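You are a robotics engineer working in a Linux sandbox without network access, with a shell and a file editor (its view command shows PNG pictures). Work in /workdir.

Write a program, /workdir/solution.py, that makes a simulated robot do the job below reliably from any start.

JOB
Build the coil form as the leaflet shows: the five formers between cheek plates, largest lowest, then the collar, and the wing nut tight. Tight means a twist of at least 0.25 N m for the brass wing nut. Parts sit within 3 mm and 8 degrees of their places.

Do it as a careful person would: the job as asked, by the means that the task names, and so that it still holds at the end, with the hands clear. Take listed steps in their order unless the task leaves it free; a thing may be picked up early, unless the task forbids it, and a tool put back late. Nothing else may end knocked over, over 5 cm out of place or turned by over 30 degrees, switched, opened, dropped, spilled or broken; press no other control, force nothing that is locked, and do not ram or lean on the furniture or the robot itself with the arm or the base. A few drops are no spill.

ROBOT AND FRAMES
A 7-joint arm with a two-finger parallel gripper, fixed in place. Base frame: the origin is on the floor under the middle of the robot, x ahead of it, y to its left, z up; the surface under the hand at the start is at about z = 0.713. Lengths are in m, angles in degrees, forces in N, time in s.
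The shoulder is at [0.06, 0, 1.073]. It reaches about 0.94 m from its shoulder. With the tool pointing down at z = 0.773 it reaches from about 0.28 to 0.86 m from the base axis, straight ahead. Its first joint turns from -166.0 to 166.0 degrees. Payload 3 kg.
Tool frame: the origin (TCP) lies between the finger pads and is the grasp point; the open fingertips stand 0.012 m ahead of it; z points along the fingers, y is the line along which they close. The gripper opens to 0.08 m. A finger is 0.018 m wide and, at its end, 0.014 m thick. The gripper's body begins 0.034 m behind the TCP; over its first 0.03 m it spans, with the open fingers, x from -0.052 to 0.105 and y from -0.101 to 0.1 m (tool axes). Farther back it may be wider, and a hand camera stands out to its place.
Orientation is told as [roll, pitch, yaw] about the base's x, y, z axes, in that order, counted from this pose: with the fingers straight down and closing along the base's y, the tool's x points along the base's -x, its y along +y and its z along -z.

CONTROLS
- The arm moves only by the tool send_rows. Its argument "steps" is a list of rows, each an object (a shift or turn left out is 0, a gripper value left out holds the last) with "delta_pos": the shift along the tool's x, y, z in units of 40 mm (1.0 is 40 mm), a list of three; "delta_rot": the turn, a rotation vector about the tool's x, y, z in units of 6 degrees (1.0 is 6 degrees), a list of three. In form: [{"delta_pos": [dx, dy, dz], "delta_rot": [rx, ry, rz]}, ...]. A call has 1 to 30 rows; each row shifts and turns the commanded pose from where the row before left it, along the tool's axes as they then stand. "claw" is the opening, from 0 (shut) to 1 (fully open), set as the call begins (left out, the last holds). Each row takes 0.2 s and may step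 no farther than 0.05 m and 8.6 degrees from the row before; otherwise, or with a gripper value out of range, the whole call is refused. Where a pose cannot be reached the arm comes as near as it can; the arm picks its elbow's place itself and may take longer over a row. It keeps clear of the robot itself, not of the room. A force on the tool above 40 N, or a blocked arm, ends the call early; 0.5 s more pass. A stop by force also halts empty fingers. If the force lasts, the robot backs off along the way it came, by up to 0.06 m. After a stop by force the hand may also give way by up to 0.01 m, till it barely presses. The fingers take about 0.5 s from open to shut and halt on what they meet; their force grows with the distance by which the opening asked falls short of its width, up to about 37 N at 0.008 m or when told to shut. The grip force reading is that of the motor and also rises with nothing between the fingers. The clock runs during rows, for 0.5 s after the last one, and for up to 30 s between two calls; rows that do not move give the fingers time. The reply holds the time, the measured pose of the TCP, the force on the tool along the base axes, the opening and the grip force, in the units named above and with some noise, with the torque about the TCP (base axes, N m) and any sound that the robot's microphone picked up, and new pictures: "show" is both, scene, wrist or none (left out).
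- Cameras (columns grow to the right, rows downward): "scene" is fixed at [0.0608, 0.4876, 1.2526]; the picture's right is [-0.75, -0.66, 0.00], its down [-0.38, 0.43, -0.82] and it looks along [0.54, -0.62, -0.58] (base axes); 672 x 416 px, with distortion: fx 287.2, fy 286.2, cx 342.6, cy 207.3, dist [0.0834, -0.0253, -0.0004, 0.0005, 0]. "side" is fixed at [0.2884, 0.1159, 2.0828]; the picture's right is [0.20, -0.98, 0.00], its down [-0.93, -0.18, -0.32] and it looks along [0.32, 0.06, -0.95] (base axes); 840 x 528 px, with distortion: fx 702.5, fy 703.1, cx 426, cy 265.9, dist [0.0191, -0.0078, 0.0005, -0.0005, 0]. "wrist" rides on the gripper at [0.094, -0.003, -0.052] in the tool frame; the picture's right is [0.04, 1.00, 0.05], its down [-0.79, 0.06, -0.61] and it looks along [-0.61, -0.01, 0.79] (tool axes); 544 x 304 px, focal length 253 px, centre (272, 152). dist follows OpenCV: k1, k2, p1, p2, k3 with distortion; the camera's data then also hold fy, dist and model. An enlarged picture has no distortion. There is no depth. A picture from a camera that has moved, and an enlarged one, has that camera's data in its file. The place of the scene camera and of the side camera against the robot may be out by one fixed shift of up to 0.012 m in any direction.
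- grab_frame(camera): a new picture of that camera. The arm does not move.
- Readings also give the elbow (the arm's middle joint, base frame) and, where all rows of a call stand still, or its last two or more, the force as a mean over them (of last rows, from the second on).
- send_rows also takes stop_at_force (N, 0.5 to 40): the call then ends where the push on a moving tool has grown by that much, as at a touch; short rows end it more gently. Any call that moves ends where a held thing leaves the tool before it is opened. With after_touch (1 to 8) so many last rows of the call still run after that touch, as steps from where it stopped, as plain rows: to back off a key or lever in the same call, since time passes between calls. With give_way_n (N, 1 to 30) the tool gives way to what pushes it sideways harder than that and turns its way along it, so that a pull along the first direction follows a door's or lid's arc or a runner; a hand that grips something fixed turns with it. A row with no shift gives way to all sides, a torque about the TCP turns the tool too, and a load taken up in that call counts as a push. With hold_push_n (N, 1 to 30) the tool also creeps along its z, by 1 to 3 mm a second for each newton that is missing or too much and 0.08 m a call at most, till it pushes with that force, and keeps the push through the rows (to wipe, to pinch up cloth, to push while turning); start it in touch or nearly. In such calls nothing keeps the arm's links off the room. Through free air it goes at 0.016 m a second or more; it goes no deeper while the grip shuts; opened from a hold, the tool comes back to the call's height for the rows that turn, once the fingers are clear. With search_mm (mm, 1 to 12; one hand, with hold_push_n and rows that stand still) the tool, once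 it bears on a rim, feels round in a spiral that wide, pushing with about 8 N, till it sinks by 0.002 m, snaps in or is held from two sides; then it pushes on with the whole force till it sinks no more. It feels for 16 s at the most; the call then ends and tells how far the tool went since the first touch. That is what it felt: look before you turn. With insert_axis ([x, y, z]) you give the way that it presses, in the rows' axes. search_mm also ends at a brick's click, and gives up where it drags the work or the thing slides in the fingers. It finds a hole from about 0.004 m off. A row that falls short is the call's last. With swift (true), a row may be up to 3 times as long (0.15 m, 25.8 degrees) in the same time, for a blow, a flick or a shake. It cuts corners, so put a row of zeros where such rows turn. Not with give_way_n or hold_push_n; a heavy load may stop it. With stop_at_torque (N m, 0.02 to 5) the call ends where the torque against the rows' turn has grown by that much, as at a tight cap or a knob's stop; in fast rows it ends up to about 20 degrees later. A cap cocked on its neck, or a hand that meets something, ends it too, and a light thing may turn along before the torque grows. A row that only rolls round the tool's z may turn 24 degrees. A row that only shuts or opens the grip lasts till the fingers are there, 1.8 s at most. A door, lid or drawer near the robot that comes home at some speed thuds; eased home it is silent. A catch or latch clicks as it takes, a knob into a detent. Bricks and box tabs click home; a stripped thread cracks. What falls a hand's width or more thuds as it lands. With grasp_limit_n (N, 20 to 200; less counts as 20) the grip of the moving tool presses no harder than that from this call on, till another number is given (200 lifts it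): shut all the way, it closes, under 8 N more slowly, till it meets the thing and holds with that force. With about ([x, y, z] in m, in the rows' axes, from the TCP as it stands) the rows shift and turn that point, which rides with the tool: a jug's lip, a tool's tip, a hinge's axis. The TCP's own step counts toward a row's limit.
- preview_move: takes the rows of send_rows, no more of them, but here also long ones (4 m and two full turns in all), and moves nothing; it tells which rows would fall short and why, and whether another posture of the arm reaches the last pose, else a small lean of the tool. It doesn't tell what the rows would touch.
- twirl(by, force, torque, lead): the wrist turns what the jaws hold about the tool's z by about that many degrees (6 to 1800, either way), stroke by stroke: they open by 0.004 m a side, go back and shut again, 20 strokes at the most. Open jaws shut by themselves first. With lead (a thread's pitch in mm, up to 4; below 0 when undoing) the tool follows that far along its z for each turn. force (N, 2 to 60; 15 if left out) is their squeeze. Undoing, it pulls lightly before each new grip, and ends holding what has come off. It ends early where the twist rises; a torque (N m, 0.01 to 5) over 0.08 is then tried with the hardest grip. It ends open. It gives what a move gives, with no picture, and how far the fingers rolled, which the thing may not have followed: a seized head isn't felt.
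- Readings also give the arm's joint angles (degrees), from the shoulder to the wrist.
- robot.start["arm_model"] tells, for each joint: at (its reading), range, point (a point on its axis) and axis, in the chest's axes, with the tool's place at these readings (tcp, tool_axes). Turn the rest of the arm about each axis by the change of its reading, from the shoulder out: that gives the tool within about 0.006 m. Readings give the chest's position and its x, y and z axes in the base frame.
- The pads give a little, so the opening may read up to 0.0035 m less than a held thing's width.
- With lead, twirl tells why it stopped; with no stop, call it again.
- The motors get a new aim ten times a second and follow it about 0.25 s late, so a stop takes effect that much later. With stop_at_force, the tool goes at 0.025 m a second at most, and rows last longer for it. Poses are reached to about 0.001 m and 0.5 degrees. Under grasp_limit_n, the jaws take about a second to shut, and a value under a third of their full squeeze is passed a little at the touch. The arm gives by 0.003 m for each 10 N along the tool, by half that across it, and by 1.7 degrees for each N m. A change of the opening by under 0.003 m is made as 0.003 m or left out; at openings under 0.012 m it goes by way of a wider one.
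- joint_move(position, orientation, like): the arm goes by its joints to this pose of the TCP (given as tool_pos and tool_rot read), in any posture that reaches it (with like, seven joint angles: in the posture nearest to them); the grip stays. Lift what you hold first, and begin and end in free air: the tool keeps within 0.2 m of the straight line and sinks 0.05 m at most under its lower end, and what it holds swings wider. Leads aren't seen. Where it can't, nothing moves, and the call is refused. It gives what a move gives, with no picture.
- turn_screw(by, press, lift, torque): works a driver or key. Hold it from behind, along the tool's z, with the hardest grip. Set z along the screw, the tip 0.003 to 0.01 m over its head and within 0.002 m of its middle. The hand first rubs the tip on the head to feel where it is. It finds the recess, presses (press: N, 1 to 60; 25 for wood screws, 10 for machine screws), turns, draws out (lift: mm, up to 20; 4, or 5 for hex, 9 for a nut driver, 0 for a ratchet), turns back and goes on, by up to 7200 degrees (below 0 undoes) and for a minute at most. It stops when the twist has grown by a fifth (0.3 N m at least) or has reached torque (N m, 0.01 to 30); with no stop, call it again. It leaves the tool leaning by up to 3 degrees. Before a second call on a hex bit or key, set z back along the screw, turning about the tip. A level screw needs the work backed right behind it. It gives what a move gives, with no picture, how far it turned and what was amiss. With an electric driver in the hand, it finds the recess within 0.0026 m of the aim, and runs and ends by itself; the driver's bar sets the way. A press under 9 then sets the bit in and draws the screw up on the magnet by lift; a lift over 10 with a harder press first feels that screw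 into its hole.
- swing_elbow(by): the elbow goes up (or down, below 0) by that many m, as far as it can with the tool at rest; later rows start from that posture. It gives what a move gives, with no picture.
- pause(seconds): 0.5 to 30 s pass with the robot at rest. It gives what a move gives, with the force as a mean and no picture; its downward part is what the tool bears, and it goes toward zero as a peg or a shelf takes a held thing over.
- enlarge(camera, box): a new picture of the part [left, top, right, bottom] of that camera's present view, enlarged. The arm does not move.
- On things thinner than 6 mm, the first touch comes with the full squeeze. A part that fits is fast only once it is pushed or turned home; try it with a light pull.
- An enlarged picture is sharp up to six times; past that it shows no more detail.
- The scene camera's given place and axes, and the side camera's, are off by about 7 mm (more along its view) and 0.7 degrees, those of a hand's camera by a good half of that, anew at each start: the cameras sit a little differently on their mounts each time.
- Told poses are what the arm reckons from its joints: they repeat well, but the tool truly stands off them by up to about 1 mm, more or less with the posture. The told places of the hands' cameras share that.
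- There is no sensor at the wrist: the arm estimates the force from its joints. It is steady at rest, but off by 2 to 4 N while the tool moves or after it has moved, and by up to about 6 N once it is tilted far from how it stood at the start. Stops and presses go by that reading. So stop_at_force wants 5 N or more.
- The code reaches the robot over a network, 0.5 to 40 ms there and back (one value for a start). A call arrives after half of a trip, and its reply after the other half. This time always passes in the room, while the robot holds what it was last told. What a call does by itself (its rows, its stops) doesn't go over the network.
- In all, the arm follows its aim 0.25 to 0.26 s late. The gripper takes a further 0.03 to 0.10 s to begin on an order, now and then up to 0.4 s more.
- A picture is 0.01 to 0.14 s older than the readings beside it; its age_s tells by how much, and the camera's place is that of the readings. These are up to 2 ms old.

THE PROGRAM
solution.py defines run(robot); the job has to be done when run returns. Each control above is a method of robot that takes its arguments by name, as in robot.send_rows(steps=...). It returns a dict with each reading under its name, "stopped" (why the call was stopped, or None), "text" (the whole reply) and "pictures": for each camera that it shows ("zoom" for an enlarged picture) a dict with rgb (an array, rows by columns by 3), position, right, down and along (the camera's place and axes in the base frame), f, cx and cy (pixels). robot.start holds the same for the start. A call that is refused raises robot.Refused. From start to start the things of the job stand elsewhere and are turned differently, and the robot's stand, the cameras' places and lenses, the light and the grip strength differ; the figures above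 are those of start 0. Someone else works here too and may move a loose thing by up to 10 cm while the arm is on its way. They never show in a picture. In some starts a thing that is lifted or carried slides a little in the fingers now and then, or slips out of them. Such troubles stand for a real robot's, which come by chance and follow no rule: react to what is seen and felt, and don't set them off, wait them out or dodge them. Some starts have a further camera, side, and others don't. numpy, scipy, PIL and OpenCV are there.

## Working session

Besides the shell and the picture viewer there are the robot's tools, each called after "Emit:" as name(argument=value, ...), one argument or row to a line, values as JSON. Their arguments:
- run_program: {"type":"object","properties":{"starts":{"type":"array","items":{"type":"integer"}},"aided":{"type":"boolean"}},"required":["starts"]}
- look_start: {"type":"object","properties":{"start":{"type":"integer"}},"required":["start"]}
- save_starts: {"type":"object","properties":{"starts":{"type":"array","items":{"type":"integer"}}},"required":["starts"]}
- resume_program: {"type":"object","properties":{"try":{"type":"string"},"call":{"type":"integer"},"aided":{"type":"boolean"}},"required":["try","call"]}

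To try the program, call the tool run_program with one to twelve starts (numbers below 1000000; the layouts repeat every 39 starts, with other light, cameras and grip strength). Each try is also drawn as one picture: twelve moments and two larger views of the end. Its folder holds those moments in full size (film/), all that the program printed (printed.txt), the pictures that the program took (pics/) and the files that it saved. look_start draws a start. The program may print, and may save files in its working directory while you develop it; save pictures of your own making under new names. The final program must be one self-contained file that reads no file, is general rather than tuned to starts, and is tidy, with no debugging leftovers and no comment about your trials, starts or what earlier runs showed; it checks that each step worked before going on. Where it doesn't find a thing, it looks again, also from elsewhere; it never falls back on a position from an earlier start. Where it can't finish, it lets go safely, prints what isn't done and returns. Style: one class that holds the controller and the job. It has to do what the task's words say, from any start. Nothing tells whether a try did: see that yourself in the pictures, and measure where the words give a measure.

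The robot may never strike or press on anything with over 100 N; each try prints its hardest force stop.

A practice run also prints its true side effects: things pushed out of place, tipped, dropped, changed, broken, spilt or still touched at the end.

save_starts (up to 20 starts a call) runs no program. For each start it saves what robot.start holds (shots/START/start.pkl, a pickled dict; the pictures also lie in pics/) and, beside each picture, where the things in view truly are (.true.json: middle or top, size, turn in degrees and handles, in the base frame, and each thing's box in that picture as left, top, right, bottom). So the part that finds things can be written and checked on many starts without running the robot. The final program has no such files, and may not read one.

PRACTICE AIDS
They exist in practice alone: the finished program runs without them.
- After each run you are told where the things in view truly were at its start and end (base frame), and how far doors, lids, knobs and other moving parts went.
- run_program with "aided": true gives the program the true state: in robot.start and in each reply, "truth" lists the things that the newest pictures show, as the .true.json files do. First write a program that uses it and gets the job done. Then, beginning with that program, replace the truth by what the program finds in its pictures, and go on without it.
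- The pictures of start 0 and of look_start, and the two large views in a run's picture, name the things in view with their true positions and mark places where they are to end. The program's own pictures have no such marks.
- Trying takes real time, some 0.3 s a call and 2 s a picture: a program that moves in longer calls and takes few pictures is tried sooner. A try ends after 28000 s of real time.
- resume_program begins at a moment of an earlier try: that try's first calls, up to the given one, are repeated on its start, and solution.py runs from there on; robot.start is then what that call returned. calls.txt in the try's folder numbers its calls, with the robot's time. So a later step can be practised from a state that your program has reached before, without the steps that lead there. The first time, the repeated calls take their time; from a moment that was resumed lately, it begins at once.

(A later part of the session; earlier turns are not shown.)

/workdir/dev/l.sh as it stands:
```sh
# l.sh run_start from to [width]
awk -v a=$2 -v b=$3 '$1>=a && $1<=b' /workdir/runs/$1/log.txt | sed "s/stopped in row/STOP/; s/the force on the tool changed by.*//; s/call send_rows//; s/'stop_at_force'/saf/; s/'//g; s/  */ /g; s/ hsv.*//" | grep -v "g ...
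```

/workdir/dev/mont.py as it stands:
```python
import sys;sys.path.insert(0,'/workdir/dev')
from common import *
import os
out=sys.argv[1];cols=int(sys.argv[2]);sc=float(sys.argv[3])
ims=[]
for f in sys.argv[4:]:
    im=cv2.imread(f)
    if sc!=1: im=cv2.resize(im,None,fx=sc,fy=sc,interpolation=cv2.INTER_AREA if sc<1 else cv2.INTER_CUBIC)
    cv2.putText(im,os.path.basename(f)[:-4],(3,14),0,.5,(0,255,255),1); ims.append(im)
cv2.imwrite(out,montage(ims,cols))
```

Emit:
run_program(
  starts=[2190,97533,2025,2027,2122,2043,2069,2177,2018,2178,2130,2176],
  aided=true,
)

```text
start 2190: the program ran to its end; ended at 968 s after 672 calls; force stops 0; side effects: none; picture: runs/071_start2190/film.png
truly, at the start (base frame, m): former arbor middle [0.439, 0.434, 0.787], turned 163.0 degrees; brown cheek plate middle [0.136, 0.628, 0.739], turned 152.0 degrees; red coil former middle [0.606, 0.193, 0.733], turned 90.0 degrees; brown cheek plate middle [0.216, 0.603, 0.739], turned -33.0 degrees; yellow coil former middle [0.728, 0.286, 0.733], turned -38.0 degrees; brown cheek plate middle [0.301, 0.572, 0.739], turned 153.0 degrees; green coil former middle [0.589, 0.366, 0.733], turned 75.0 degrees; brown cheek plate middle [0.178, 0.766, 0.739], turned 126.0 degrees; blue coil former middle [0.688, 0.17, 0.733], turned 44.0 degrees; brown cheek plate middle [0.264, 0.732, 0.739], turned 170.0 degrees; white coil former middle [0.513, 0.223, 0.733], turned 90.0 degrees; brown cheek plate middle [0.348, 0.707, 0.739], turned 10.0 degrees; clamp collar middle [0.495, 0.157, 0.732], turned -130.0 degrees; brass wing nut middle [0.586, 0.107, 0.737], turned -58.0 degrees
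truly, at the end (base frame, m): former arbor middle [0.439, 0.434, 0.787], turned 163.0 degrees; brown cheek plate middle [0.44, 0.434, 0.748], turned 163.0 degrees; red coil former middle [0.44, 0.434, 0.757], turned 163.0 degrees; brown cheek plate middle [0.439, 0.434, 0.783], turned -18.0 degrees; yellow coil former middle [0.439, 0.434, 0.774], turned 162.0 degrees; brown cheek plate middle [0.439, 0.434, 0.8], turned 163.0 degrees; green coil former middle [0.439, 0.434, 0.792], turned 164.0 degrees; brown cheek plate middle [0.439, 0.434, 0.765], turned -17.0 degrees; blue coil former middle [0.439, 0.434, 0.809], turned 162.0 degrees; brown cheek plate middle [0.439, 0.434, 0.818], turned -17.0 degrees; white coil former middle [0.44, 0.434, 0.827], turned 163.0 degrees; brown cheek plate middle [0.44, 0.434, 0.836], turned 162.0 degrees; clamp collar middle [0.44, 0.434, 0.843], turned -121.0 degrees; brass wing nut middle [0.439, 0.434, 0.858], turned -108.0 degrees; former board middle [0.623, 0.23, 0.722], turned -31.0 degrees; cheek board middle [0.245, 0.667, 0.727], turned -19.0 degrees
Trying again: the green former slipped.
The coil form is built and the wing nut is tight.

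start 97533: the program ran to its end; ended at 1418 s after 1476 calls; force stops 0; side effects: none; picture: runs/071_start97533/film.png
truly, at the start (base frame, m): former arbor middle [0.507, 0.407, 0.796], turned -92.0 degrees; brown cheek plate middle [0.408, 0.733, 0.738], turned -101.0 degrees; red coil former middle [0.512, 0.137, 0.735], turned -49.0 degrees; brown cheek plate middle [0.384, 0.646, 0.738], turned 104.0 degrees; yellow coil former middle [0.611, 0.061, 0.735], turned 15.0 degrees; brown cheek plate middle [0.375, 0.552, 0.738], turned 87.0 degrees; green coil former middle [0.605, 0.24, 0.735], turned 114.0 degrees; brown cheek plate middle [0.534, 0.706, 0.738], turned -104.0 degrees; blue coil former middle [0.509, 0.026, 0.735], turned 128.0 degrees; brown cheek plate middle [0.517, 0.624, 0.738], turned -94.0 degrees; white coil former middle [0.458, 0.217, 0.735], turned -85.0 degrees; brown cheek plate middle [0.5, 0.529, 0.738], turned -111.0 degrees; clamp collar middle [0.393, 0.173, 0.733], turned 1.0 degrees; brass wing nut middle [0.411, 0.087, 0.739], turned -107.0 degrees; former board middle [0.53, 0.13, 0.723], turned -80.0 degrees
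truly, at the end (base frame, m): former arbor middle [0.507, 0.407, 0.796], turned -92.0 degrees; brown cheek plate middle [0.507, 0.407, 0.831], turned 89.0 degrees; red coil former middle [0.507, 0.408, 0.762], turned -92.0 degrees; brown cheek plate middle [0.507, 0.408, 0.772], turned -91.0 degrees; yellow coil former middle [0.507, 0.407, 0.782], turned 89.0 degrees; brown cheek plate middle [0.507, 0.407, 0.792], turned -91.0 degrees; green coil former middle [0.507, 0.407, 0.801], turned 88.0 degrees; brown cheek plate middle [0.532, 0.739, 0.735], turned -66.0 degrees; blue coil former middle [0.507, 0.408, 0.821], turned 89.0 degrees; brown cheek plate middle [0.507, 0.407, 0.811], turned 88.0 degrees; white coil former middle [0.507, 0.407, 0.841], turned -92.0 degrees; brown cheek plate middle [0.507, 0.407, 0.752], turned 88.0 degrees; clamp collar middle [0.393, 0.173, 0.733], turned 1.0 degrees; brass wing nut middle [0.411, 0.087, 0.739], turned -107.0 degrees; former board middle [0.53, 0.13, 0.723], turned -80.0 degrees
Trying again: the arbor was not seen where it stood.
Trying again: the cheek plate was not found.
Trying again: the cheek plate was not found.
Trying again: the cheek plate was not found.
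Trying again: the cheek plate was not found.
Trying again: the cheek plate was not found.
Trying again: the cheek plate was not found.
Trying again: the cheek plate was not found.
Trying again: the cheek plate was not found.
Trying again: the cheek plate was not found.
Trying again: the cheek plate was not found.
Trying again: the cheek plate was not found.
Trying again: the cheek plate was not found.
Trying again: the cheek plate was not found.
Trying again: the cheek plate was not found.
Trying again: the cheek plate was not found.
Trying again: the cheek plate was not found.
Trying again: the cheek plate was not found.
Stopped, as the cheek plate was not found. Not done: fit the cheek plate, fit the collar, fit the wing nut, tighten the wing nut.

start 2025: the program ran to its end; ended at 910 s after 621 calls; force stops 0; side effects: none; picture: runs/071_start2025/film.png
truly, at the start (base frame, m): former arbor middle [0.397, 0.538, 0.789], turned -19.0 degrees; brown cheek plate middle [0.055, 0.717, 0.737], turned 128.0 degrees; red coil former middle [0.56, 0.319, 0.733], turned 122.0 degrees; brown cheek plate middle [0.109, 0.644, 0.737], turned 136.0 degrees; yellow coil former middle [0.675, 0.374, 0.733], turned 27.0 degrees; brown cheek plate middle [0.168, 0.58, 0.737], turned 105.0 degrees; green coil former middle [0.563, 0.454, 0.733], turned 157.0 degrees; brown cheek plate middle [0.16, 0.807, 0.737], turned -47.0 degrees; blue coil former middle [0.619, 0.261, 0.733], turned 38.0 degrees; brown cheek plate middle [0.209, 0.735, 0.737], turned 141.0 degrees; white coil former middle [0.515, 0.359, 0.733], turned 78.0 degrees; brown cheek plate middle [0.267, 0.67, 0.737], turned 123.0 degrees; clamp collar middle [0.488, 0.268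, 0.732], turned 12.0 degrees; brass wing nut middle [0.549, 0.241, 0.737], turned 111.0 degrees; former board middle [0.583, 0.344, 0.722], turned -30.0 degrees
truly, at the end (base frame, m): former arbor middle [0.397, 0.538, 0.789], turned -19.0 degrees; brown cheek plate middle [0.397, 0.539, 0.749], turned -19.0 degrees; red coil former middle [0.398, 0.539, 0.758], turned 161.0 degrees; brown cheek plate middle [0.397, 0.538, 0.767], turned 161.0 degrees; yellow coil former middle [0.397, 0.539, 0.776], turned 161.0 degrees; brown cheek plate middle [0.397, 0.539, 0.803], turned 161.0 degrees; green coil former middle [0.397, 0.539, 0.794], turned 161.0 degrees; brown cheek plate middle [0.397, 0.539, 0.785], turned 161.0 degrees; blue coil former middle [0.397, 0.539, 0.812], turned 161.0 degrees; brown cheek plate middle [0.397, 0.539, 0.839], turned -20.0 degrees; white coil former middle [0.397, 0.539, 0.83], turned 160.0 degrees; brown cheek plate middle [0.397, 0.539, 0.821], turned -20.0 degrees; clamp collar middle [0.397, 0.539, 0.847], turned 51.0 degrees; brass wing nut middle [0.397, 0.538, 0.862], turned 107.0 degrees; cheek board middle [0.16, 0.691, 0.726], turned -51.0 degrees; former board middle [0.583, 0.344, 0.722], turned -30.0 degrees
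The coil form is built and the wing nut is tight.

start 2027: the program ran to its end; ended at 1060 s after 723 calls; force stops 0; side effects: none; picture: runs/071_start2027/film.png
truly, at the start (base frame, m): former arbor middle [0.538, 0.544, 0.789], turned 138.0 degrees; brown cheek plate middle [0.205, 0.721, 0.733], turned -81.0 degrees; red coil former middle [0.827, 0.318, 0.728], turned -170.0 degrees; brown cheek plate middle [0.24, 0.647, 0.733], turned 95.0 degrees; yellow coil former middle [0.72, 0.292, 0.728], turned 110.0 degrees; brown cheek plate middle [0.283, 0.57, 0.733], turned -65.0 degrees; green coil former middle [0.683, 0.397, 0.728], turned -38.0 degrees; brown cheek plate middle [0.321, 0.784, 0.733], turned 117.0 degrees; blue coil former middle [0.767, 0.227, 0.728], turned -75.0 degrees; brown cheek plate middle [0.354, 0.702, 0.733], turned 117.0 degrees; white coil former middle [0.647, 0.276, 0.728], turned -176.0 degrees; brown cheek plate middle [0.398, 0.626, 0.733], turned 125.0 degrees; clamp collar middle [0.639, 0.205, 0.726], turned -39.0 degrees; brass wing nut middle [0.691, 0.165, 0.732], turned -23.0 degrees
truly, at the end (base frame, m): former arbor middle [0.538, 0.544, 0.789], turned 138.0 degrees; brown cheek plate middle [0.539, 0.544, 0.824], turned 135.0 degrees; red coil former middle [0.538, 0.544, 0.755], turned 137.0 degrees; brown cheek plate middle [0.539, 0.544, 0.804], turned -43.0 degrees; yellow coil former middle [0.539, 0.544, 0.775], turned 137.0 degrees; brown cheek plate middle [0.538, 0.544, 0.785], turned -43.0 degrees; green coil former middle [0.538, 0.544, 0.794], turned -43.0 degrees; brown cheek plate middle [0.539, 0.544, 0.843], turned 136.0 degrees; blue coil former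 middle [0.538, 0.544, 0.814], turned 135.0 degrees; brown cheek plate middle [0.538, 0.544, 0.765], turned 137.0 degrees; white coil former middle [0.538, 0.544, 0.834], turned -44.0 degrees; brown cheek plate middle [0.538, 0.544, 0.745], turned 138.0 degrees; clamp collar middle [0.538, 0.544, 0.852], turned 66.0 degrees; brass wing nut middle [0.538, 0.544, 0.869], turned 63.0 degrees; cheek board middle [0.3, 0.673, 0.721], turned -64.0 degrees; coil form leaflet middle [0.8, 0.706, 0.836], turned -43.0 degrees
The coil form is built and the wing nut is tight.

start 2122: the program ran to its end; ended at 972 s after 630 calls; force stops 0; side effects: none; picture: runs/071_start2122/film.png
truly, at the start (base frame, m): former arbor middle [0.527, 0.56, 0.794], turned 143.0 degrees; brown cheek plate middle [0.181, 0.672, 0.739], turned 129.0 degrees; red coil former middle [0.781, 0.303, 0.734], turned -93.0 degrees; brown cheek plate middle [0.239, 0.609, 0.739], turned 136.0 degrees; yellow coil former middle [0.688, 0.345, 0.734], turned -112.0 degrees; brown cheek plate middle [0.304, 0.545, 0.739], turned -79.0 degrees; green coil former middle [0.773, 0.428, 0.734], turned 16.0 degrees; brown cheek plate middle [0.29, 0.775, 0.739], turned -51.0 degrees; blue coil former middle [0.674, 0.288, 0.734], turned 75.0 degrees; brown cheek plate middle [0.344, 0.71, 0.739], turned 133.0 degrees; white coil former middle [0.629, 0.394, 0.734], turned 94.0 degrees; brown cheek plate middle [0.409, 0.648, 0.739], turned -62.0 degrees; clamp collar middle [0.585, 0.35, 0.732], turned -168.0 degrees; brass wing nut middle [0.598, 0.278, 0.738], turned -94.0 degrees; cheek board middle [0.295, 0.66, 0.727], turned -45.0 degrees; former board middle [0.707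, 0.352, 0.722], turned -70.0 degrees
truly, at the end (base frame, m): former arbor middle [0.527, 0.56, 0.794], turned 143.0 degrees; brown cheek plate middle [0.528, 0.56, 0.751], turned 143.0 degrees; red coil former middle [0.527, 0.56, 0.761], turned -38.0 degrees; brown cheek plate middle [0.528, 0.56, 0.79], turned -37.0 degrees; yellow coil former middle [0.527, 0.559, 0.78], turned -37.0 degrees; brown cheek plate middle [0.528, 0.56, 0.828], turned -38.0 degrees; green coil former middle [0.527, 0.56, 0.8], turned -35.0 degrees; brown cheek plate middle [0.527, 0.56, 0.848], turned -38.0 degrees; blue coil former middle [0.527, 0.56, 0.819], turned 142.0 degrees; brown cheek plate middle [0.527, 0.56, 0.809], turned 142.0 degrees; white coil former middle [0.527, 0.559, 0.838], turned -38.0 degrees; brown cheek plate middle [0.527, 0.56, 0.771], turned -38.0 degrees; clamp collar middle [0.527, 0.56, 0.856], turned -57.0 degrees; brass wing nut middle [0.527, 0.56, 0.873], turned 172.0 degrees; cheek board middle [0.295, 0.66, 0.727], turned -45.0 degrees; former board middle [0.707, 0.352, 0.722], turned -70.0 degrees
The coil form is built and the wing nut is tight.

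start 2043: the program ran to its end; ended at 1013 s after 693 calls; force stops 0; side effects: none; picture: runs/071_start2043/film.png
truly, at the start (base frame, m): former arbor middle [0.496, 0.498, 0.772], turned -161.0 degrees; brown cheek plate middle [0.199, 0.674, 0.723], turned 137.0 degrees; red coil former middle [0.611, 0.261, 0.718], turned 119.0 degrees; brown cheek plate middle [0.259, 0.607, 0.723], turned 163.0 degrees; yellow coil former middle [0.757, 0.276, 0.718], turned -99.0 degrees; brown cheek plate middle [0.318, 0.547, 0.723], turned 126.0 degrees; green coil former middle [0.664, 0.391, 0.718], turned 124.0 degrees; brown cheek plate middle [0.313, 0.775, 0.723], turned -66.0 degrees; blue coil former middle [0.636, 0.211, 0.718], turned 142.0 degrees; brown cheek plate middle [0.37, 0.712, 0.723], turned 133.0 degrees; white coil former middle [0.601, 0.336, 0.718], turned 174.0 degrees; brown cheek plate middle [0.424, 0.641, 0.723], turned 135.0 degrees; clamp collar middle [0.555, 0.286, 0.717], turned 174.0 degrees; brass wing nut middle [0.581, 0.201, 0.72], turned -140.0 degrees; cheek board middle [0.315, 0.66, 0.712], turned -48.0 degrees; former board middle [0.659, 0.3, 0.707], turned -56.0 degrees
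truly, at the end (base frame, m): former arbor middle [0.496, 0.498, 0.772], turned -161.0 degrees; brown cheek plate middle [0.496, 0.499, 0.785], turned -160.0 degrees; red coil former middle [0.497, 0.498, 0.741], turned 19.0 degrees; brown cheek plate middle [0.496, 0.499, 0.75], turned -161.0 degrees; yellow coil former middle [0.497, 0.498, 0.759], turned -161.0 degrees; brown cheek plate middle [0.497, 0.499, 0.733], turned -161.0 degrees; green coil former middle [0.496, 0.498, 0.776], turned 19.0 degrees; brown cheek plate middle [0.496, 0.499, 0.768], turned -161.0 degrees; blue coil former middle [0.497, 0.499, 0.794], turned -161.0 degrees; brown cheek plate middle [0.496, 0.499, 0.803], turned 19.0 degrees; white coil former middle [0.497, 0.498, 0.811], turned -161.0 degrees; brown cheek plate middle [0.497, 0.499, 0.82], turned -161.0 degrees; clamp collar middle [0.496, 0.499, 0.828], turned -78.0 degrees; brass wing nut middle [0.496, 0.498, 0.843], turned 116.0 degrees; cheek board middle [0.315, 0.66, 0.712], turned -48.0 degrees; former board middle [0.659, 0.3, 0.707], turned -56.0 degrees
Trying again: the arm fell short of its aim.
Trying again: the arm fell short of its aim.
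Trying again: the arm fell short of its aim.
Trying again: the yellow former is not where it was.
The coil form is built and the wing nut is tight.

start 2069: the program ran to its end; ended at 1101 s after 774 calls; force stops 0; side effects: none; picture: runs/071_start2069/film.png
truly, at the start (base frame, m): former arbor middle [0.352, 0.357, 0.782], turned -48.0 degrees; brown cheek plate middle [0.084, 0.595, 0.731], turned -41.0 degrees; red coil former middle [0.673, 0.196, 0.727], turned 174.0 degrees; brown cheek plate middle [0.154, 0.532, 0.731], turned -74.0 degrees; yellow coil former middle [0.5, 0.193, 0.727], turned 130.0 degrees; brown cheek plate middle [0.215, 0.475, 0.731], turned 137.0 degrees; green coil former middle [0.572, 0.301, 0.727], turned 133.0 degrees; brown cheek plate middle [0.185, 0.693, 0.731], turned -37.0 degrees; blue coil former middle [0.535, 0.133, 0.727], turned 40.0 degrees; brown cheek plate middle [0.244, 0.632, 0.731], turned 139.0 degrees; white coil former middle [0.498, 0.262, 0.727], turned -29.0 degrees; brown cheek plate middle [0.305, 0.574, 0.731], turned -72.0 degrees; clamp collar middle [0.403, 0.226, 0.726], turned 154.0 degrees; brass wing nut middle [0.468, 0.126, 0.731], turned -95.0 degrees; cheek board middle [0.198, 0.586, 0.72], turned -43.0 degrees
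truly, at the end (base frame, m): former arbor middle [0.352, 0.357, 0.782], turned -48.0 degrees; brown cheek plate middle [0.352, 0.357, 0.76], turned -48.0 degrees; red coil former middle [0.352, 0.358, 0.751], turned -48.0 degrees; brown cheek plate middle [0.352, 0.357, 0.742], turned 132.0 degrees; yellow coil former middle [0.353, 0.358, 0.769], turned 132.0 degrees; brown cheek plate middle [0.352, 0.358, 0.778], turned 132.0 degrees; green coil former middle [0.352, 0.358, 0.787], turned -49.0 degrees; brown cheek plate middle [0.353, 0.358, 0.814], turned 132.0 degrees; blue coil former middle [0.352, 0.358, 0.805], turned 132.0 degrees; brown cheek plate middle [0.352, 0.358, 0.832], turned -49.0 degrees; white coil former middle [0.352, 0.358, 0.823], turned -49.0 degrees; brown cheek plate middle [0.352, 0.358, 0.796], turned 132.0 degrees; clamp collar middle [0.353, 0.358, 0.84], turned -163.0 degrees; brass wing nut middle [0.352, 0.357, 0.855], turned 145.0 degrees; former board middle [0.543, 0.208, 0.716], turned -63.0 degrees; cheek board middle [0.197, 0.589, 0.72], turned -43.0 degrees
Trying again: the red former did not go over the post.
Trying again: the wing nut slipped.
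Trying again: the wing nut slipped.
The coil form is built and the wing nut is tight.

start 2177: the program ran to its end; ended at 953 s after 657 calls; force stops 0; side effects: none; picture: runs/071_start2177/film.png
truly, at the start (base frame, m): former arbor middle [0.604, 0.322, 0.779], turned 85.0 degrees; brown cheek plate middle [0.239, 0.404, 0.721], turned 161.0 degrees; red coil former middle [0.682, 0.093, 0.718], turned -149.0 degrees; brown cheek plate middle [0.317, 0.373, 0.721], turned -26.0 degrees; yellow coil former middle [0.839, 0.086, 0.718], turned 135.0 degrees; brown cheek plate middle [0.396, 0.334, 0.721], turned -42.0 degrees; green coil former middle [0.734, 0.193, 0.718], turned 115.0 degrees; brown cheek plate middle [0.298, 0.526, 0.721], turned 151.0 degrees; blue coil former middle [0.719, -0.015, 0.718], turned 108.0 degrees; brown cheek plate middle [0.373, 0.495, 0.721], turned 139.0 degrees; white coil former middle [0.619, 0.149, 0.718], turned 116.0 degrees; brown cheek plate middle [0.445, 0.455, 0.721], turned -40.0 degrees; clamp collar middle [0.601, 0.071, 0.716], turned 43.0 degrees; brass wing nut middle [0.621, 0.011, 0.72], turned -50.0 degrees; cheek board middle [0.347, 0.432, 0.709], turned -25.0 degrees
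truly, at the end (base frame, m): former arbor middle [0.604, 0.322, 0.779], turned 85.0 degrees; brown cheek plate middle [0.604, 0.322, 0.755], turned 85.0 degrees; red coil former middle [0.603, 0.322, 0.745], turned -95.0 degrees; brown cheek plate middle [0.604, 0.322, 0.775], turned -95.0 degrees; yellow coil former middle [0.604, 0.321, 0.765], turned -95.0 degrees; brown cheek plate middle [0.604, 0.321, 0.735], turned -95.0 degrees; green coil former middle [0.604, 0.322, 0.785], turned 85.0 degrees; brown cheek plate middle [0.604, 0.321, 0.795], turned 85.0 degrees; blue coil former middle [0.604, 0.322, 0.805], turned 85.0 degrees; brown cheek plate middle [0.604, 0.322, 0.835], turned 83.0 degrees; white coil former middle [0.604, 0.321, 0.825], turned 84.0 degrees; brown cheek plate middle [0.604, 0.322, 0.815], turned -95.0 degrees; clamp collar middle [0.604, 0.322, 0.843], turned 96.0 degrees; brass wing nut middle [0.604, 0.322, 0.86], turned -8.0 degrees; coil form leaflet middle [0.827, 0.436, 0.828], turned -43.0 degrees; cheek board middle [0.347, 0.432, 0.709], turned -25.0 degrees
The coil form is built and the wing nut is tight.

start 2018: the program ran to its end; ended at 1008 s after 667 calls; force stops 0; side effects: none; picture: runs/071_start2018/film.png
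truly, at the start (base frame, m): former arbor middle [0.446, 0.503, 0.776], turned 38.0 degrees; brown cheek plate middle [0.117, 0.715, 0.722], turned -55.0 degrees; red coil former middle [0.736, 0.346, 0.718], turned -33.0 degrees; brown cheek plate middle [0.167, 0.651, 0.722], turned 118.0 degrees; yellow coil former middle [0.617, 0.348, 0.718], turned 85.0 degrees; brown cheek plate middle [0.214, 0.577, 0.722], turned 123.0 degrees; green coil former middle [0.647, 0.458, 0.718], turned -101.0 degrees; brown cheek plate middle [0.222, 0.784, 0.722], turned -44.0 degrees; blue coil former middle [0.667, 0.234, 0.718], turned -55.0 degrees; brown cheek plate middle [0.268, 0.721, 0.722], turned 133.0 degrees; white coil former middle [0.544, 0.36, 0.718], turned -30.0 degrees; brown cheek plate middle [0.317, 0.648, 0.722], turned -80.0 degrees; clamp collar middle [0.532, 0.281, 0.716], turned 16.0 degrees; brass wing nut middle [0.591, 0.22, 0.722], turned 55.0 degrees; cheek board middle [0.219, 0.684, 0.711], turned -55.0 degrees
truly, at the end (base frame, m): former arbor middle [0.446, 0.503, 0.776], turned 38.0 degrees; brown cheek plate middle [0.446, 0.503, 0.772], turned -142.0 degrees; red coil former middle [0.446, 0.503, 0.744], turned -142.0 degrees; brown cheek plate middle [0.446, 0.503, 0.753], turned -143.0 degrees; yellow coil former middle [0.447, 0.503, 0.763], turned -142.0 degrees; brown cheek plate middle [0.446, 0.503, 0.734], turned -142.0 degrees; green coil former middle [0.446, 0.503, 0.781], turned -142.0 degrees; brown cheek plate middle [0.446, 0.503, 0.809], turned -143.0 degrees; blue coil former middle [0.446, 0.503, 0.8], turned 37.0 degrees; brown cheek plate middle [0.446, 0.503, 0.828], turned 36.0 degrees; white coil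 former middle [0.446, 0.503, 0.819], turned 37.0 degrees; brown cheek plate middle [0.446, 0.503, 0.791], turned -142.0 degrees; clamp collar middle [0.446, 0.503, 0.836], turned 112.0 degrees; brass wing nut middle [0.446, 0.503, 0.852], turned -102.0 degrees; former board middle [0.632, 0.342, 0.707], turned -45.0 degrees; cheek board middle [0.219, 0.684, 0.711], turned -55.0 degrees
Trying again: the cheek plate slipped.
Trying again: the blue former did not go over the post.
The coil form is built and the wing nut is tight.

start 2178: the program ran to its end; ended at 1028 s after 682 calls; force stops 0; side effects: none; picture: runs/071_start2178/film.png
truly, at the start (base frame, m): former arbor middle [0.507, 0.407, 0.796], turned -92.0 degrees; brown cheek plate middle [0.408, 0.733, 0.738], turned -101.0 degrees; red coil former middle [0.512, 0.137, 0.735], turned -49.0 degrees; brown cheek plate middle [0.384, 0.646, 0.738], turned 104.0 degrees; yellow coil former middle [0.611, 0.061, 0.735], turned 15.0 degrees; brown cheek plate middle [0.375, 0.552, 0.738], turned 87.0 degrees; green coil former middle [0.605, 0.24, 0.735], turned 114.0 degrees; brown cheek plate middle [0.534, 0.706, 0.738], turned -104.0 degrees; blue coil former middle [0.509, 0.026, 0.735], turned 128.0 degrees; brown cheek plate middle [0.517, 0.624, 0.738], turned -94.0 degrees; white coil former middle [0.458, 0.217, 0.735], turned -85.0 degrees; brown cheek plate middle [0.5, 0.529, 0.738], turned -111.0 degrees; clamp collar middle [0.393, 0.173, 0.733], turned 1.0 degrees; brass wing nut middle [0.411, 0.087, 0.739], turned -107.0 degrees; former board middle [0.53, 0.13, 0.723], turned -80.0 degrees
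truly, at the end (base frame, m): former arbor middle [0.507, 0.407, 0.796], turned -91.0 degrees; brown cheek plate middle [0.507, 0.407, 0.83], turned 87.0 degrees; red coil former middle [0.507, 0.407, 0.762], turned -91.0 degrees; brown cheek plate middle [0.507, 0.408, 0.772], turned -92.0 degrees; yellow coil former middle [0.507, 0.407, 0.782], turned 88.0 degrees; brown cheek plate middle [0.507, 0.408, 0.791], turned -92.0 degrees; green coil former middle [0.508, 0.408, 0.801], turned 88.0 degrees; brown cheek plate middle [0.508, 0.408, 0.85], turned -92.0 degrees; blue coil former middle [0.507, 0.408, 0.821], turned 88.0 degrees; brown cheek plate middle [0.507, 0.408, 0.811], turned 88.0 degrees; white coil former middle [0.507, 0.408, 0.84], turned -93.0 degrees; brown cheek plate middle [0.507, 0.407, 0.752], turned 89.0 degrees; clamp collar middle [0.508, 0.408, 0.858], turned 57.0 degrees; brass wing nut middle [0.507, 0.407, 0.875], turned 111.0 degrees; former board middle [0.53, 0.13, 0.723], turned -80.0 degrees; cheek board middle [0.454, 0.632, 0.727], turned -100.0 degrees
The coil form is built and the wing nut is tight.

start 2130: the program ran to its end; ended at 941 s after 649 calls; force stops 0; side effects: none; picture: runs/071_start2130/film.png
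truly, at the start (base frame, m): former arbor middle [0.411, 0.534, 0.787], turned 43.0 degrees; brown cheek plate middle [0.019, 0.703, 0.735], turned -33.0 degrees; red coil former middle [0.522, 0.35, 0.728], turned -59.0 degrees; brown cheek plate middle [0.094, 0.665, 0.735], turned 164.0 degrees; yellow coil former middle [0.631, 0.356, 0.728], turned -62.0 degrees; brown cheek plate middle [0.175, 0.63, 0.735], turned -47.0 degrees; green coil former middle [0.551, 0.447, 0.728], turned 77.0 degrees; brown cheek plate middle [0.072, 0.814, 0.735], turned -176.0 degrees; blue coil former middle [0.524, 0.265, 0.728], turned -138.0 degrees; brown cheek plate middle [0.154, 0.776, 0.735], turned 152.0 degrees; white coil former middle [0.448, 0.378, 0.728], turned -176.0 degrees; brown cheek plate middle [0.235, 0.738, 0.735], turned -57.0 degrees; clamp collar middle [0.394, 0.319, 0.727], turned -164.0 degrees; brass wing nut middle [0.459, 0.247, 0.732], turned 75.0 degrees; cheek board middle [0.125, 0.723, 0.723], turned -26.0 degrees
truly, at the end (base frame, m): former arbor middle [0.411, 0.534, 0.787], turned 42.0 degrees; brown cheek plate middle [0.411, 0.534, 0.783], turned -138.0 degrees; red coil former middle [0.411, 0.534, 0.755], turned 42.0 degrees; brown cheek plate middle [0.411, 0.534, 0.802], turned -138.0 degrees; yellow coil former middle [0.411, 0.534, 0.774], turned 42.0 degrees; brown cheek plate middle [0.411, 0.534, 0.746], turned 43.0 degrees; green coil former middle [0.411, 0.534, 0.793], turned -138.0 degrees; brown cheek plate middle [0.411, 0.534, 0.821], turned 42.0 degrees; blue coil former middle [0.411, 0.534, 0.811], turned 42.0 degrees; brown cheek plate middle [0.411, 0.535, 0.84], turned 42.0 degrees; white coil former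 middle [0.411, 0.534, 0.83], turned -138.0 degrees; brown cheek plate middle [0.411, 0.534, 0.764], turned -137.0 degrees; clamp collar middle [0.411, 0.535, 0.848], turned -153.0 degrees; brass wing nut middle [0.411, 0.534, 0.864], turned 10.0 degrees; coil form leaflet middle [0.602, 0.731, 0.842], turned -42.0 degrees; former board middle [0.527, 0.354, 0.717], turned -49.0 degrees
The coil form is built and the wing nut is tight.

start 2176: the program ran to its end; ended at 928 s after 651 calls; force stops 0; side effects: none; picture: runs/071_start2176/film.png
truly, at the start (base frame, m): former arbor middle [0.449, 0.472, 0.771], turned 131.0 degrees; brown cheek plate middle [0.11, 0.672, 0.722], turned 162.0 degrees; red coil former middle [0.743, 0.258, 0.718], turned -6.0 degrees; brown cheek plate middle [0.17, 0.608, 0.722], turned 140.0 degrees; yellow coil former middle [0.58, 0.253, 0.718], turned -110.0 degrees; brown cheek plate middle [0.216, 0.546, 0.722], turned -40.0 degrees; green coil former middle [0.623, 0.41, 0.718], turned 137.0 degrees; brown cheek plate middle [0.218, 0.763, 0.722], turned 119.0 degrees; blue coil former middle [0.628, 0.166, 0.718], turned -19.0 degrees; brown cheek plate middle [0.265, 0.695, 0.722], turned 108.0 degrees; white coil former middle [0.527, 0.327, 0.718], turned -45.0 degrees; brown cheek plate middle [0.326, 0.634, 0.722], turned 128.0 degrees; clamp collar middle [0.485, 0.24, 0.716], turned -121.0 degrees; brass wing nut middle [0.566, 0.202, 0.72], turned -26.0 degrees; cheek board middle [0.218, 0.653, 0.711], turned -51.0 degrees
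truly, at the end (base frame, m): former arbor middle [0.449, 0.472, 0.771], turned 131.0 degrees; brown cheek plate middle [0.449, 0.471, 0.767], turned 131.0 degrees; red coil former middle [0.449, 0.472, 0.741], turned 131.0 degrees; brown cheek plate middle [0.449, 0.472, 0.732], turned 131.0 degrees; yellow coil former middle [0.45, 0.472, 0.759], turned -49.0 degrees; brown cheek plate middle [0.45, 0.472, 0.802], turned -49.0 degrees; green coil former middle [0.449, 0.472, 0.776], turned 132.0 degrees; brown cheek plate middle [0.45, 0.472, 0.75], turned -49.0 degrees; blue coil former middle [0.449, 0.471, 0.794], turned -49.0 degrees; brown cheek plate middle [0.449, 0.472, 0.785], turned -49.0 degrees; white coil former middle [0.45, 0.472, 0.811], turned -49.0 degrees; brown cheek plate middle [0.449, 0.472, 0.82], turned 131.0 degrees; clamp collar middle [0.449, 0.472, 0.827], turned -111.0 degrees; brass wing nut middle [0.449, 0.472, 0.842], turned -177.0 degrees; former board middle [0.618, 0.267, 0.707], turned -47.0 degrees; coil form leaflet middle [0.717, 0.617, 0.826], turned -50.0 degrees
The coil form is built and the wing nut is tight.
```

```bash
cd /workdir && grep -n "PRINT\|ADD" runs/071_start97533/log.txt | head -16 | cut -c1-100; grep TRUTH runs/071_start97533/log.txt | sed -n '1p;2p' | grep -o "('brown', 53[^)]*)"; grep " sift cheek\|confirm cheek" runs/071_start97533/log.txt | awk '$7<0.8' | cut -c1-130 | sed 's/  */ /g' | head -24; echo; sh dev/l.sh 071_start2043 0 110 330 | head -12
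```

```text
2:65 49 ADD 0 cheek plate real 57 cpu 10
30:108 110 ADD 1 red former real 112 cpu 15
60:175 190 ADD 2 cheek plate real 278 cpu 43
77:206 240 ADD 3 yellow former real 322 cpu 45
94:235 286 ADD 4 cheek plate real 359 cpu 46
111:264 334 ADD 5 green former real 397 cpu 48
128:293 374 ADD 6 cheek plate real 429 cpu 50
144:321 416 PRINT Trying again: the arbor was not seen where it stood.
147:324 418 ADD 6 cheek plate real 464 cpu 52
154:344 439 ADD 7 blue former real 482 cpu 53
171:378 486 ADD 8 cheek plate real 515 cpu 55
212:450 611 ADD 9 white former real 613 cpu 63
229:479 650 ADD 10 cheek plate real 648 cpu 65
272:530 686 PRINT Trying again: the cheek plate was not found.
274:532 688 ADD 10 cheek plate real 699 cpu 76
317:583 726 PRINT Trying again: the cheek plate was not found.
('brown', 534, 706, 738, -104.0, 0)
('brown', 532, 739, 735, -66.0, 17)
71 57 fit 4 sift cheek 0.25 d [ 0.2 -0.3 0. ] [-0. -0. -0.5] 
73 57 fit 6 sift cheek 0.24 d [-10.3 0.7 0. ] [ 0. -0. 9.1] 
75 57 fit 8 sift cheek 0.30 d [ 1.7 -2.3 -0. ] [-0. 0. -1.3] 
76 57 fit 9 sift cheek 0.42 d [ 2.4 2. -0. ] [-0. -0. -0.4] 
180 195 fit 36 confirm cheek 0.79 d [-0.2 0.6 -0. ] [-0. 0. -0.1] share 1.00
401 526 fit 87 confirm cheek 0.72 d [ 1.5 1.8 -3.2] [ 0. 0. -0.8] share 1.00
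416 561 fit 89 sift cheek 0.49 d [7.2 3.9 0. ] [-0. 0. -1.] 
417 561 fit 90 sift cheek 0.41 d [3.2 0.9 6.1] [0.3 7.7 0.2] 
418 561 fit 91 sift cheek 0.28 d [ 0.4 2.7 -7.8] [ 0. -0. 0.1] 
482 653 fit 106 sift cheek 0.54 d [0.1 0.4 0. ] [ 0. 0. -0.7] share 0.95
483 653 fit 107 sift cheek 0.27 d [ 1.9 -4.1 0. ] [-0. -0. 0.1] 
484 653 fit 108 sift cheek 0.20 d [ 1.5 -3.2 -0. ] [ 0. -0. 0.1] 
485 653 fit 109 sift cheek 0.47 d [ 0.9 -12.6 3.5] [ 9. 6.6 -0.4] 
488 657 fit 110 sift cheek 0.50 d [ 0.6 -1.3 -0. ] [ 0. -0. -1.] 
489 657 fit 111 sift cheek 0.38 d [ 1.1 -3.6 0. ] [ 0. -0. 0.1] 
490 657 fit 112 sift cheek 0.29 d [-0.7 -2.7 0. ] [ 0. -0. 0.1] 
491 657 fit 113 sift cheek 0.33 d [ 0.2 1.5 -0. ] [-0. 0. 0.2] 
494 661 fit 114 sift cheek 0.49 d [ 5.4 7.2 -0. ] [-0. 0. 7.5] 
495 661 fit 115 sift cheek 0.37 d [ -1.9 9.1 -12.8] [-0. 0. 0.] 
496 661 fit 116 sift cheek 0.44 d [1.7 1.1 0. ] [-0. -0. 0.4] 
497 661 fit 117 sift cheek 0.42 d [ 1.8 1.2 -0. ] [ 0. -0. 0.1] 
500 666 fit 118 sift cheek 0.49 d [0.8 0.2 0. ] [-0. 0. 0.] 
501 666 fit 119 sift cheek 0.36 d [ 0. -1.3 -0. ] [-0. 0. 3.5] 
502 666 fit 120 sift cheek 0.52 d [ 0.2 -1.2 -0. ] [ 0. 0. -0.2] share 1.00

65 48 CAL [496.3 498.3 702.4] y109.0 t0.0 s 0.9294 [ 1.6 6.6 -0.7] [-0.34, 0.24, 0.15] real 56
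65 48 ADD 0 cheek plate real 56 cpu 10
68 57 fit 1 sift cheek 0.91 d [-0.4 0.5 0. ] [ 0. 0. -2.5] share 1.00
69 57 fit 2 sift cheek 0.94 d [ 0.2 -0.1 0. ] [-0. -0. -0.] share 1.00
70 57 fit 3 sift cheek 0.91 d [1.1 0.7 0. ] [ 0. 0. -1.] share 1.00
71 57 fit 4 sift cheek 0.89 d [ 0.1 0.4 -0. ] [-0. 0. -1.5] share 1.00
72 57 fit 5 sift cheek 0.91 d [0.1 0.7 0. ] [-0. -0. 1.4] share 1.00
73 57 fit 6 sift cheek 0.83 d [-1.1 -0.7 0. ] [ 0. -0. -2.1] share 1.00
73 57 survey [258.3 613.6] missing {red former: 1, yellow former: 1, green former: 1, blue former: 1, white former: 1, collar: 1, wing nut: 1}
75 61 survey [318.5 546.7] missing {red former: 1, yellow former: 1, green former: 1, blue former: 1, white former: 1, collar: 1, wing nut: 1}
76 61 fit 7 confirm cheek 0.79 d [-0.2 -0.2 0. ] [ 0. -0. -0.1] share 1.00
78 63 fit 8 confirm cheek 0.87 d [-0.2 0.2 -0. ] [-0. 0. 0.1] share 1.00
```

```bash
cd /workdir && sh dev/l.sh 071_start97533 378 450 170 | grep -v "saf\|claw"; sh dev/l.sh 071_start97533 108 175 130 | grep -v "saf\|claw" | head -22;  sh dev/l.sh 071_start97533 308 322 130; grep -B3 "fell short" runs/071_start2043/log.txt | grep -v TRUTH | sed 's/  */ /g' | cut -c1-330; cd runs/071_start97533; python /workdir/dev/mont.py /tmp/m1.png 3 1.0 pics/481_wrist.png ov/106_* ov/110_* ov/109_* ov/114_* pics/487_wrist.png
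```

```text
378 486 fit 81 accept blue 0.99 d [0.2 0.4 0. ] [ 0. -0. 0.3] share 0.92
378 486 ADD 8 cheek plate real 515 cpu 55
380 490 survey [408.1 731.8] missing {}
381 490 fit 82 confirm cheek 0.93 d [ 0.4 0.6 -0. ] [-0. 0. -0.2] share 1.00
383 491 fit 83 confirm cheek 0.83 d [ 0.2 0.9 -1.8] [-0. 0. 0.] share 1.00
383 491 topple inf [408.7 733.3 735.7] y168.6 t0.1 False
383 491 drag 0.71 [408.7 733.3 735.7] y168.6 t0.1 to [408.7 733.3 735.7] y-176.4 t0.1 tool [-2.4 -3.6 19.5] y56.4 t159.9 0.07 0.4s
386 504 fit 84 confirm cheek 0.81 d [-0.2 0.1 -0. ] [ 0. -0. 0.] share 1.00
398 523 fit 85 sift cheek 0.88 d [ 0.8 -0. -0. ] [-0. -0. -1.4] share 1.00
398 523 survey [533.7 704.3] missing {}
399 523 fit 86 confirm cheek 0.91 d [ 0.1 0.8 -0. ] [-0. 0. 0.1] share 1.00
401 526 fit 87 confirm cheek 0.72 d [ 1.5 1.8 -3.2] [ 0. 0. -0.8] share 1.00
401 526 topple inf [535.2 706.9 734.3] y164.9 t0.1 False
401 526 drag 5.33 [535.2 706.9 734.3] y164.9 t0.1 to [530.4 731.4 734.3] y-155.1 t0.1 tool [ 0.7 0.4 20.2] y30.1 t139.9 0.043160237085734195 1.9s
404 539 fit 88 confirm cheek 0.81 d [-1. -0.5 3.1] [0. 0. 0.8] share 1.00
416 561 fit 89 sift cheek 0.49 d [7.2 3.9 0. ] [-0. 0. -1.] 
417 561 fit 90 sift cheek 0.41 d [3.2 0.9 6.1] [0.3 7.7 0.2] 
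418 561 fit 91 sift cheek 0.28 d [ 0.4 2.7 -7.8] [ 0. -0. 0.1] 
418 561 survey [410. 732.7] missing {cheek plate: 1}
419 561 fit 92 confirm cheek 0.89 d [-0.4 0.3 -0. ] [-0. 0. 0.] share 1.00
421 564 fit 93 confirm cheek 0.85 d [-0.3 0.4 -0. ] [-0. 0. 0.] share 1.00
421 564 grasp cheek plate [409.3 733.4 737.4] y3.6 t0.1 tool [-4. 0. 8.5] y-180.0 t140.0 open 12.0 fall 0 [698. 52.2 47.8 -79. ]
424 575 fit 94 confirm cheek 0.84 d [ 0.7 0.2 -0. ] [-0. 0. 0.3] share 1.00
440 599 fit 95 check_arbor arbor 0.72 d [-0.1 0.1 -0. ] [0. 0. 0.1] 
442 600 fit 96 measure_grip cheek 0.96 d [ 0.6 -0.1 -1.8] [-0. -0. -0.2] share 1.00
446 606 fit 97 measure_grip cheek 0.97 d [0. 0.5 0. ] [ 0. 0. -0.] share 1.00
450 611 fit 98 accept cheek 0.97 d [-0.2 0. 0. ] [ 0. 0. -0.] share 1.00
450 611 ADD 9 white former real 613 cpu 63
108 110 fit 17 accept cheek 0.96 d [ 0.3 -0.2 0. ] [ 0. -0. -0.2] share 0.94
108 110 ADD 1 red former real 112 cpu 15
111 113 fit 18 sift red 0.97 d [-0.7 -0.2 0. ] [0. 0. 0.8] share 1.00
112 113 fit 19 sift yellow 0.98 d [0. 0.3 0. ] [-0. -0. 0.4] share 1.00
113 113 fit 20 sift green 0.96 d [0.5 0.8 0. ] [ 0. -0. -0.8] share 1.00
114 113 fit 21 sift blue 0.97 d [-1.2 0.2 0. ] [-0. -0. -7.] share 1.00
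115 113 fit 22 sift white 0.90 d [ 0.6 -1. 0. ] [ 0. 0. -0.3] share 1.00
116 113 fit 23 sift collar 0.07 d [-1.6 -3. 0.3] [-0. -0. 9.5] 
117 113 fit 24 sift collar 0.25 d [ 7. 5.4 -0. ] [ 0. -0. -9.8] 
118 113 fit 25 sift collar 0.19 d [ 6.6 -6.5 0. ] [-0. 0. -4.6] 
127 113 nutc 8 10.3s []
127 113 survey [627.3 172. ] missing {collar: 1, wing nut: 1}
130 131 fit 26 sift collar 0.94 d [-0.5 -0.1 0. ] [ 0. 0. -7.9] share 1.00
139 131 nutc 8 10.0s [[411.1 87.9 750.3] y-107.4 t180.0, [411.1 88.1 750.3] y-107.1 t180.0, [411.9 87.7 753.4] y-102.2 t152.5, [41
140 131 fit 27 sift wing 0.77 d [ -0.4 -0.3 -13. ] [0. 0. 0.6] share 1.00
140 131 survey [512.6 137.3] missing {}
141 131 fit 28 confirm red 0.97 d [0.2 0.2 0. ] [ 0. -0. -0.] share 1.00
143 144 fit 29 confirm red 0.97 d [-0.4 -0.2 0. ] [-0. -0. 0.] share 1.00
143 144 grasp red former [512.4 137.3 727.6] y40.8 t0.0 tool [18.8 -0. 16.4] y-0.0 t150.0 open 12.0 fall 4 [521.6 11.8 56.4 -11. ]
146 152 fit 30 confirm red 0.96 d [0.3 0.3 0. ] [ 0. -0. 0.1] share 1.00
161 171 fit 31 check_arbor arbor 0.76 d [ 0.1 0.4 -0. ] [0. 0. 0.2] 
163 173 fit 32 measure_grip red 0.98 d [-0.9 0.3 0. ] [0. 0. 0.1] share 1.00
312 410 fit 66 check_arbor arbor 0.44 d [ 0.6 -0.2 0. ] [ 0. 0. -0.3] 
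315 413 fit 67 spot_arbor arbor 0.14 d [ 5.7 -4.8 22. ] [-0. 0. 10.5] 
316 413 fit 68 spot_arbor arbor 0.06 d [-0.3 0.6 -0.1] [ 0. -0. -0.8] 
317 413 fit 69 spot_arbor arbor -0.03 d [2.5 4. 4.5] [-0. -0. -2.3] 
320 416 fit 70 spot_arbor arbor 0.13 d [ 0.2 1.2 -1.8] [-0. -0. 1.] 
321 416 PRINT Trying again: the arbor was not seen where it stood.
145 156 call send_rows {'stop_at_force': 12} [596.6 253.7 752.7] F [1.3, 0.4, -1.7] Tz -0.2 w 0.0404 q7 -134.2 
146 160 call send_rows {} [588.6 323.1 882.7] F [0.7, 0.3, -0.7] Tz 0.02 w 0.0404 q7 -208.8 out of reach, approached as far as the arm can: row 14 (row 14: joint 2, 7 at its end (1 is at the shoulder); short by 0.006 m and 7.0 degrees)
147 161 call send_rows {} [587.7 324.4 882.5] F [1.4, 0.2, -1.2] Tz 0.06 w 0.0404 q7 -208.7 out of reach, approached as far as the arm can: row 1 (row 1: joint 2, 7 at its end (1 is at the shoulder); short by 0.007 m and 8.0 degrees)
147 161 PRINT Trying again: the arm fell short of its aim.
--
150 163 WOUND [-47.1, 98.7, 88.1, 114.6, -84.8, 65.0, -208.7] [ 0.5 50.9 35.8 73. ]
150 163 ADD 1 red former real 214 cpu 31
151 164 call send_rows {} [586.9 325.5 882.6] F [1.9, 0.3, -1.2] Tz 0.05 w 0.0404 q7 -208.9 out of reach, approached as far as the arm can: row 3 (row 3: joint 2, 7 at its end (1 is at the shoulder); short by 0.007 m and 8.0 degrees)
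151 164 PRINT Trying again: the arm fell short of its aim.
--
154 166 WOUND [-46.9, 98.4, 88.1, 114.6, -84.8, 65.1, -208.8] [ 0.5 50.6 35.7 73. ]
154 166 ADD 1 red former real 217 cpu 31
155 167 call send_rows {} [586. 326.3 883. ] F [1.7, 0.1, -1.3] Tz 0.08 w 0.0404 q7 -208.6 out of reach, approached as far as the arm can: row 3 (row 3: joint 2, 7 at its end (1 is at the shoulder); short by 0.007 m and 8.0 degrees)
155 167 PRINT Trying again: the arm fell short of its aim.[ WARN:0@0.008] global loadsave.cpp:275 findDecoder imread_('pics/481_wrist.png'): can't open/read file: check file path/integrity
[ WARN:0@0.016] global loadsave.cpp:275 findDecoder imread_('pics/487_wrist.png'): can't open/read file: check file path/integrity
Traceback (most recent call last):
  File "/workdir/dev/mont.py", line 10, in <module>
    cv2.imwrite(out,montage(ims,cols))
                    ~~~~~~~^^^^^^^^^^
  File "/workdir/dev/common.py", line 10, in montage
    h=max(i.shape[0] for i in ims);w=max(i.shape[1] for i in ims)
  File "/workdir/dev/common.py", line 10, in <genexpr>
    h=max(i.shape[0] for i in ims);w=max(i.shape[1] for i in ims)
          ^^^^^^^
AttributeError: 'NoneType' object has no attribute 'shape'
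```

View /tmp/m1.png

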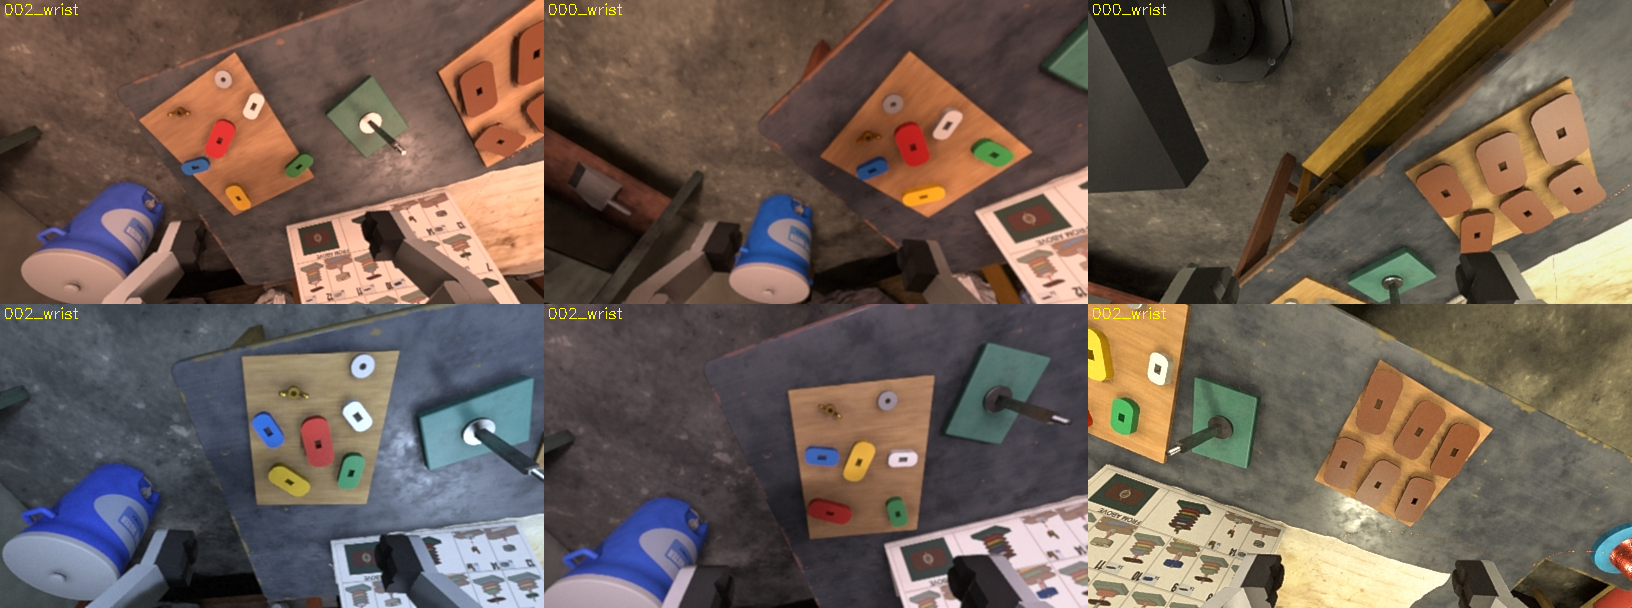

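```bash
cd /workdir && grep CAL runs/071_start97533/log.txt runs/071_start2178/log.txt; sh dev/l.sh 071_start2043 125 146 250; cd runs/071_start97533; python /workdir/dev/mont.py /tmp/m1.png 3 1.0 ov/089_* ov/106_* ov/110_* ov/114_* ov/118_* ov/120_*
```

```text
runs/071_start97533/log.txt:65 49 CAL [507.5 407.8 718.5] y-1.5 t0.0 s 1.0372 [-3.9  0.  -3.8] [0.4, -0.11, -0.31] real 57
runs/071_start2178/log.txt:65 49 CAL [507.5 407.6 718.7] y-1.4 t0.0 s 1.0364 [-0.2 -0.2 -1.3] [0.1, -0.03, 0.49] real 58
127 112 nutc 8 10.1s [[587.6 192.7 719.7] y130.7 t90.0, [587.3 192.4 719.7] y-51.0 t90.0, [632.7 249.3 719.7] y113.5 t90.0]
128 112 fit 20 sift wing 0.79 d [0. 0.1 0. ] [0. 0. 1.4] share 0.98
128 112 survey [641.9 277.6] missing {}
130 129 survey [611.3 261.3] missing {}
131 129 fit 21 confirm red 0.97 d [-0.2 -0.2 0. ] [ 0. -0. 0.2] share 1.00
133 131 fit 22 confirm red 0.97 d [ 0.2 -0.1 0. ] [-0. -0. -0.] share 1.00
133 131 grasp red former [611.4 261.1 711.4] y29.1 t0.0 tool [-15.9 0. 16.4] y-180.0 t150.0 open 3.6 fall 0 [ 465.3 6.6 -22.7 -179. ]
135 143 {saf: 12} [596.1 252.3 773.3] F [-0.7, 2.1, -0.1] Tz -0.19 w 0.0448 q7 -131.5 
135 143 WOUND [39.6, 42.0, -24.3, 124.9, -49.6, -23.4, -131.5] [ 0.4 8.6 -19.2 -177. ]
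136 143 fit 23 confirm red 0.95 d [-0.3 0.3 0. ] [-0. 0. 0.3] share 1.00
137 146 {saf: 12} [596.4 252.5 746.2] F [0.8, 0.8, 0.0] Tz -0.13 w 0.0448 q7 -132.5 
143 153 {saf: 7.0} [596.6 252.9 727.4] F [-0.2, 0.4, -0.4] Tz 0.0 w 0.0448 q7 -135.2 
144 154 {claw: 0.0} [596.7 253.1 728. ] F [-0.9, 0.1, -0.5] Tz -0.01 w 0.0404 q7 -135.2 
145 156 {saf: 12} [596.6 253.7 752.7] F [1.3, 0.4, -1.7] Tz -0.2 w 0.0404 q7 -134.2 
146 160 {} [588.6 323.1 882.7] F [0.7, 0.3, -0.7] Tz 0.02 w 0.0404 q7 -208.8 out of reach, approached as far as the arm can: row 14 (row 14: joint 2, 7 at its end (1 is at the shoulder); short by 0.006 m and 7.0 degrees)
```

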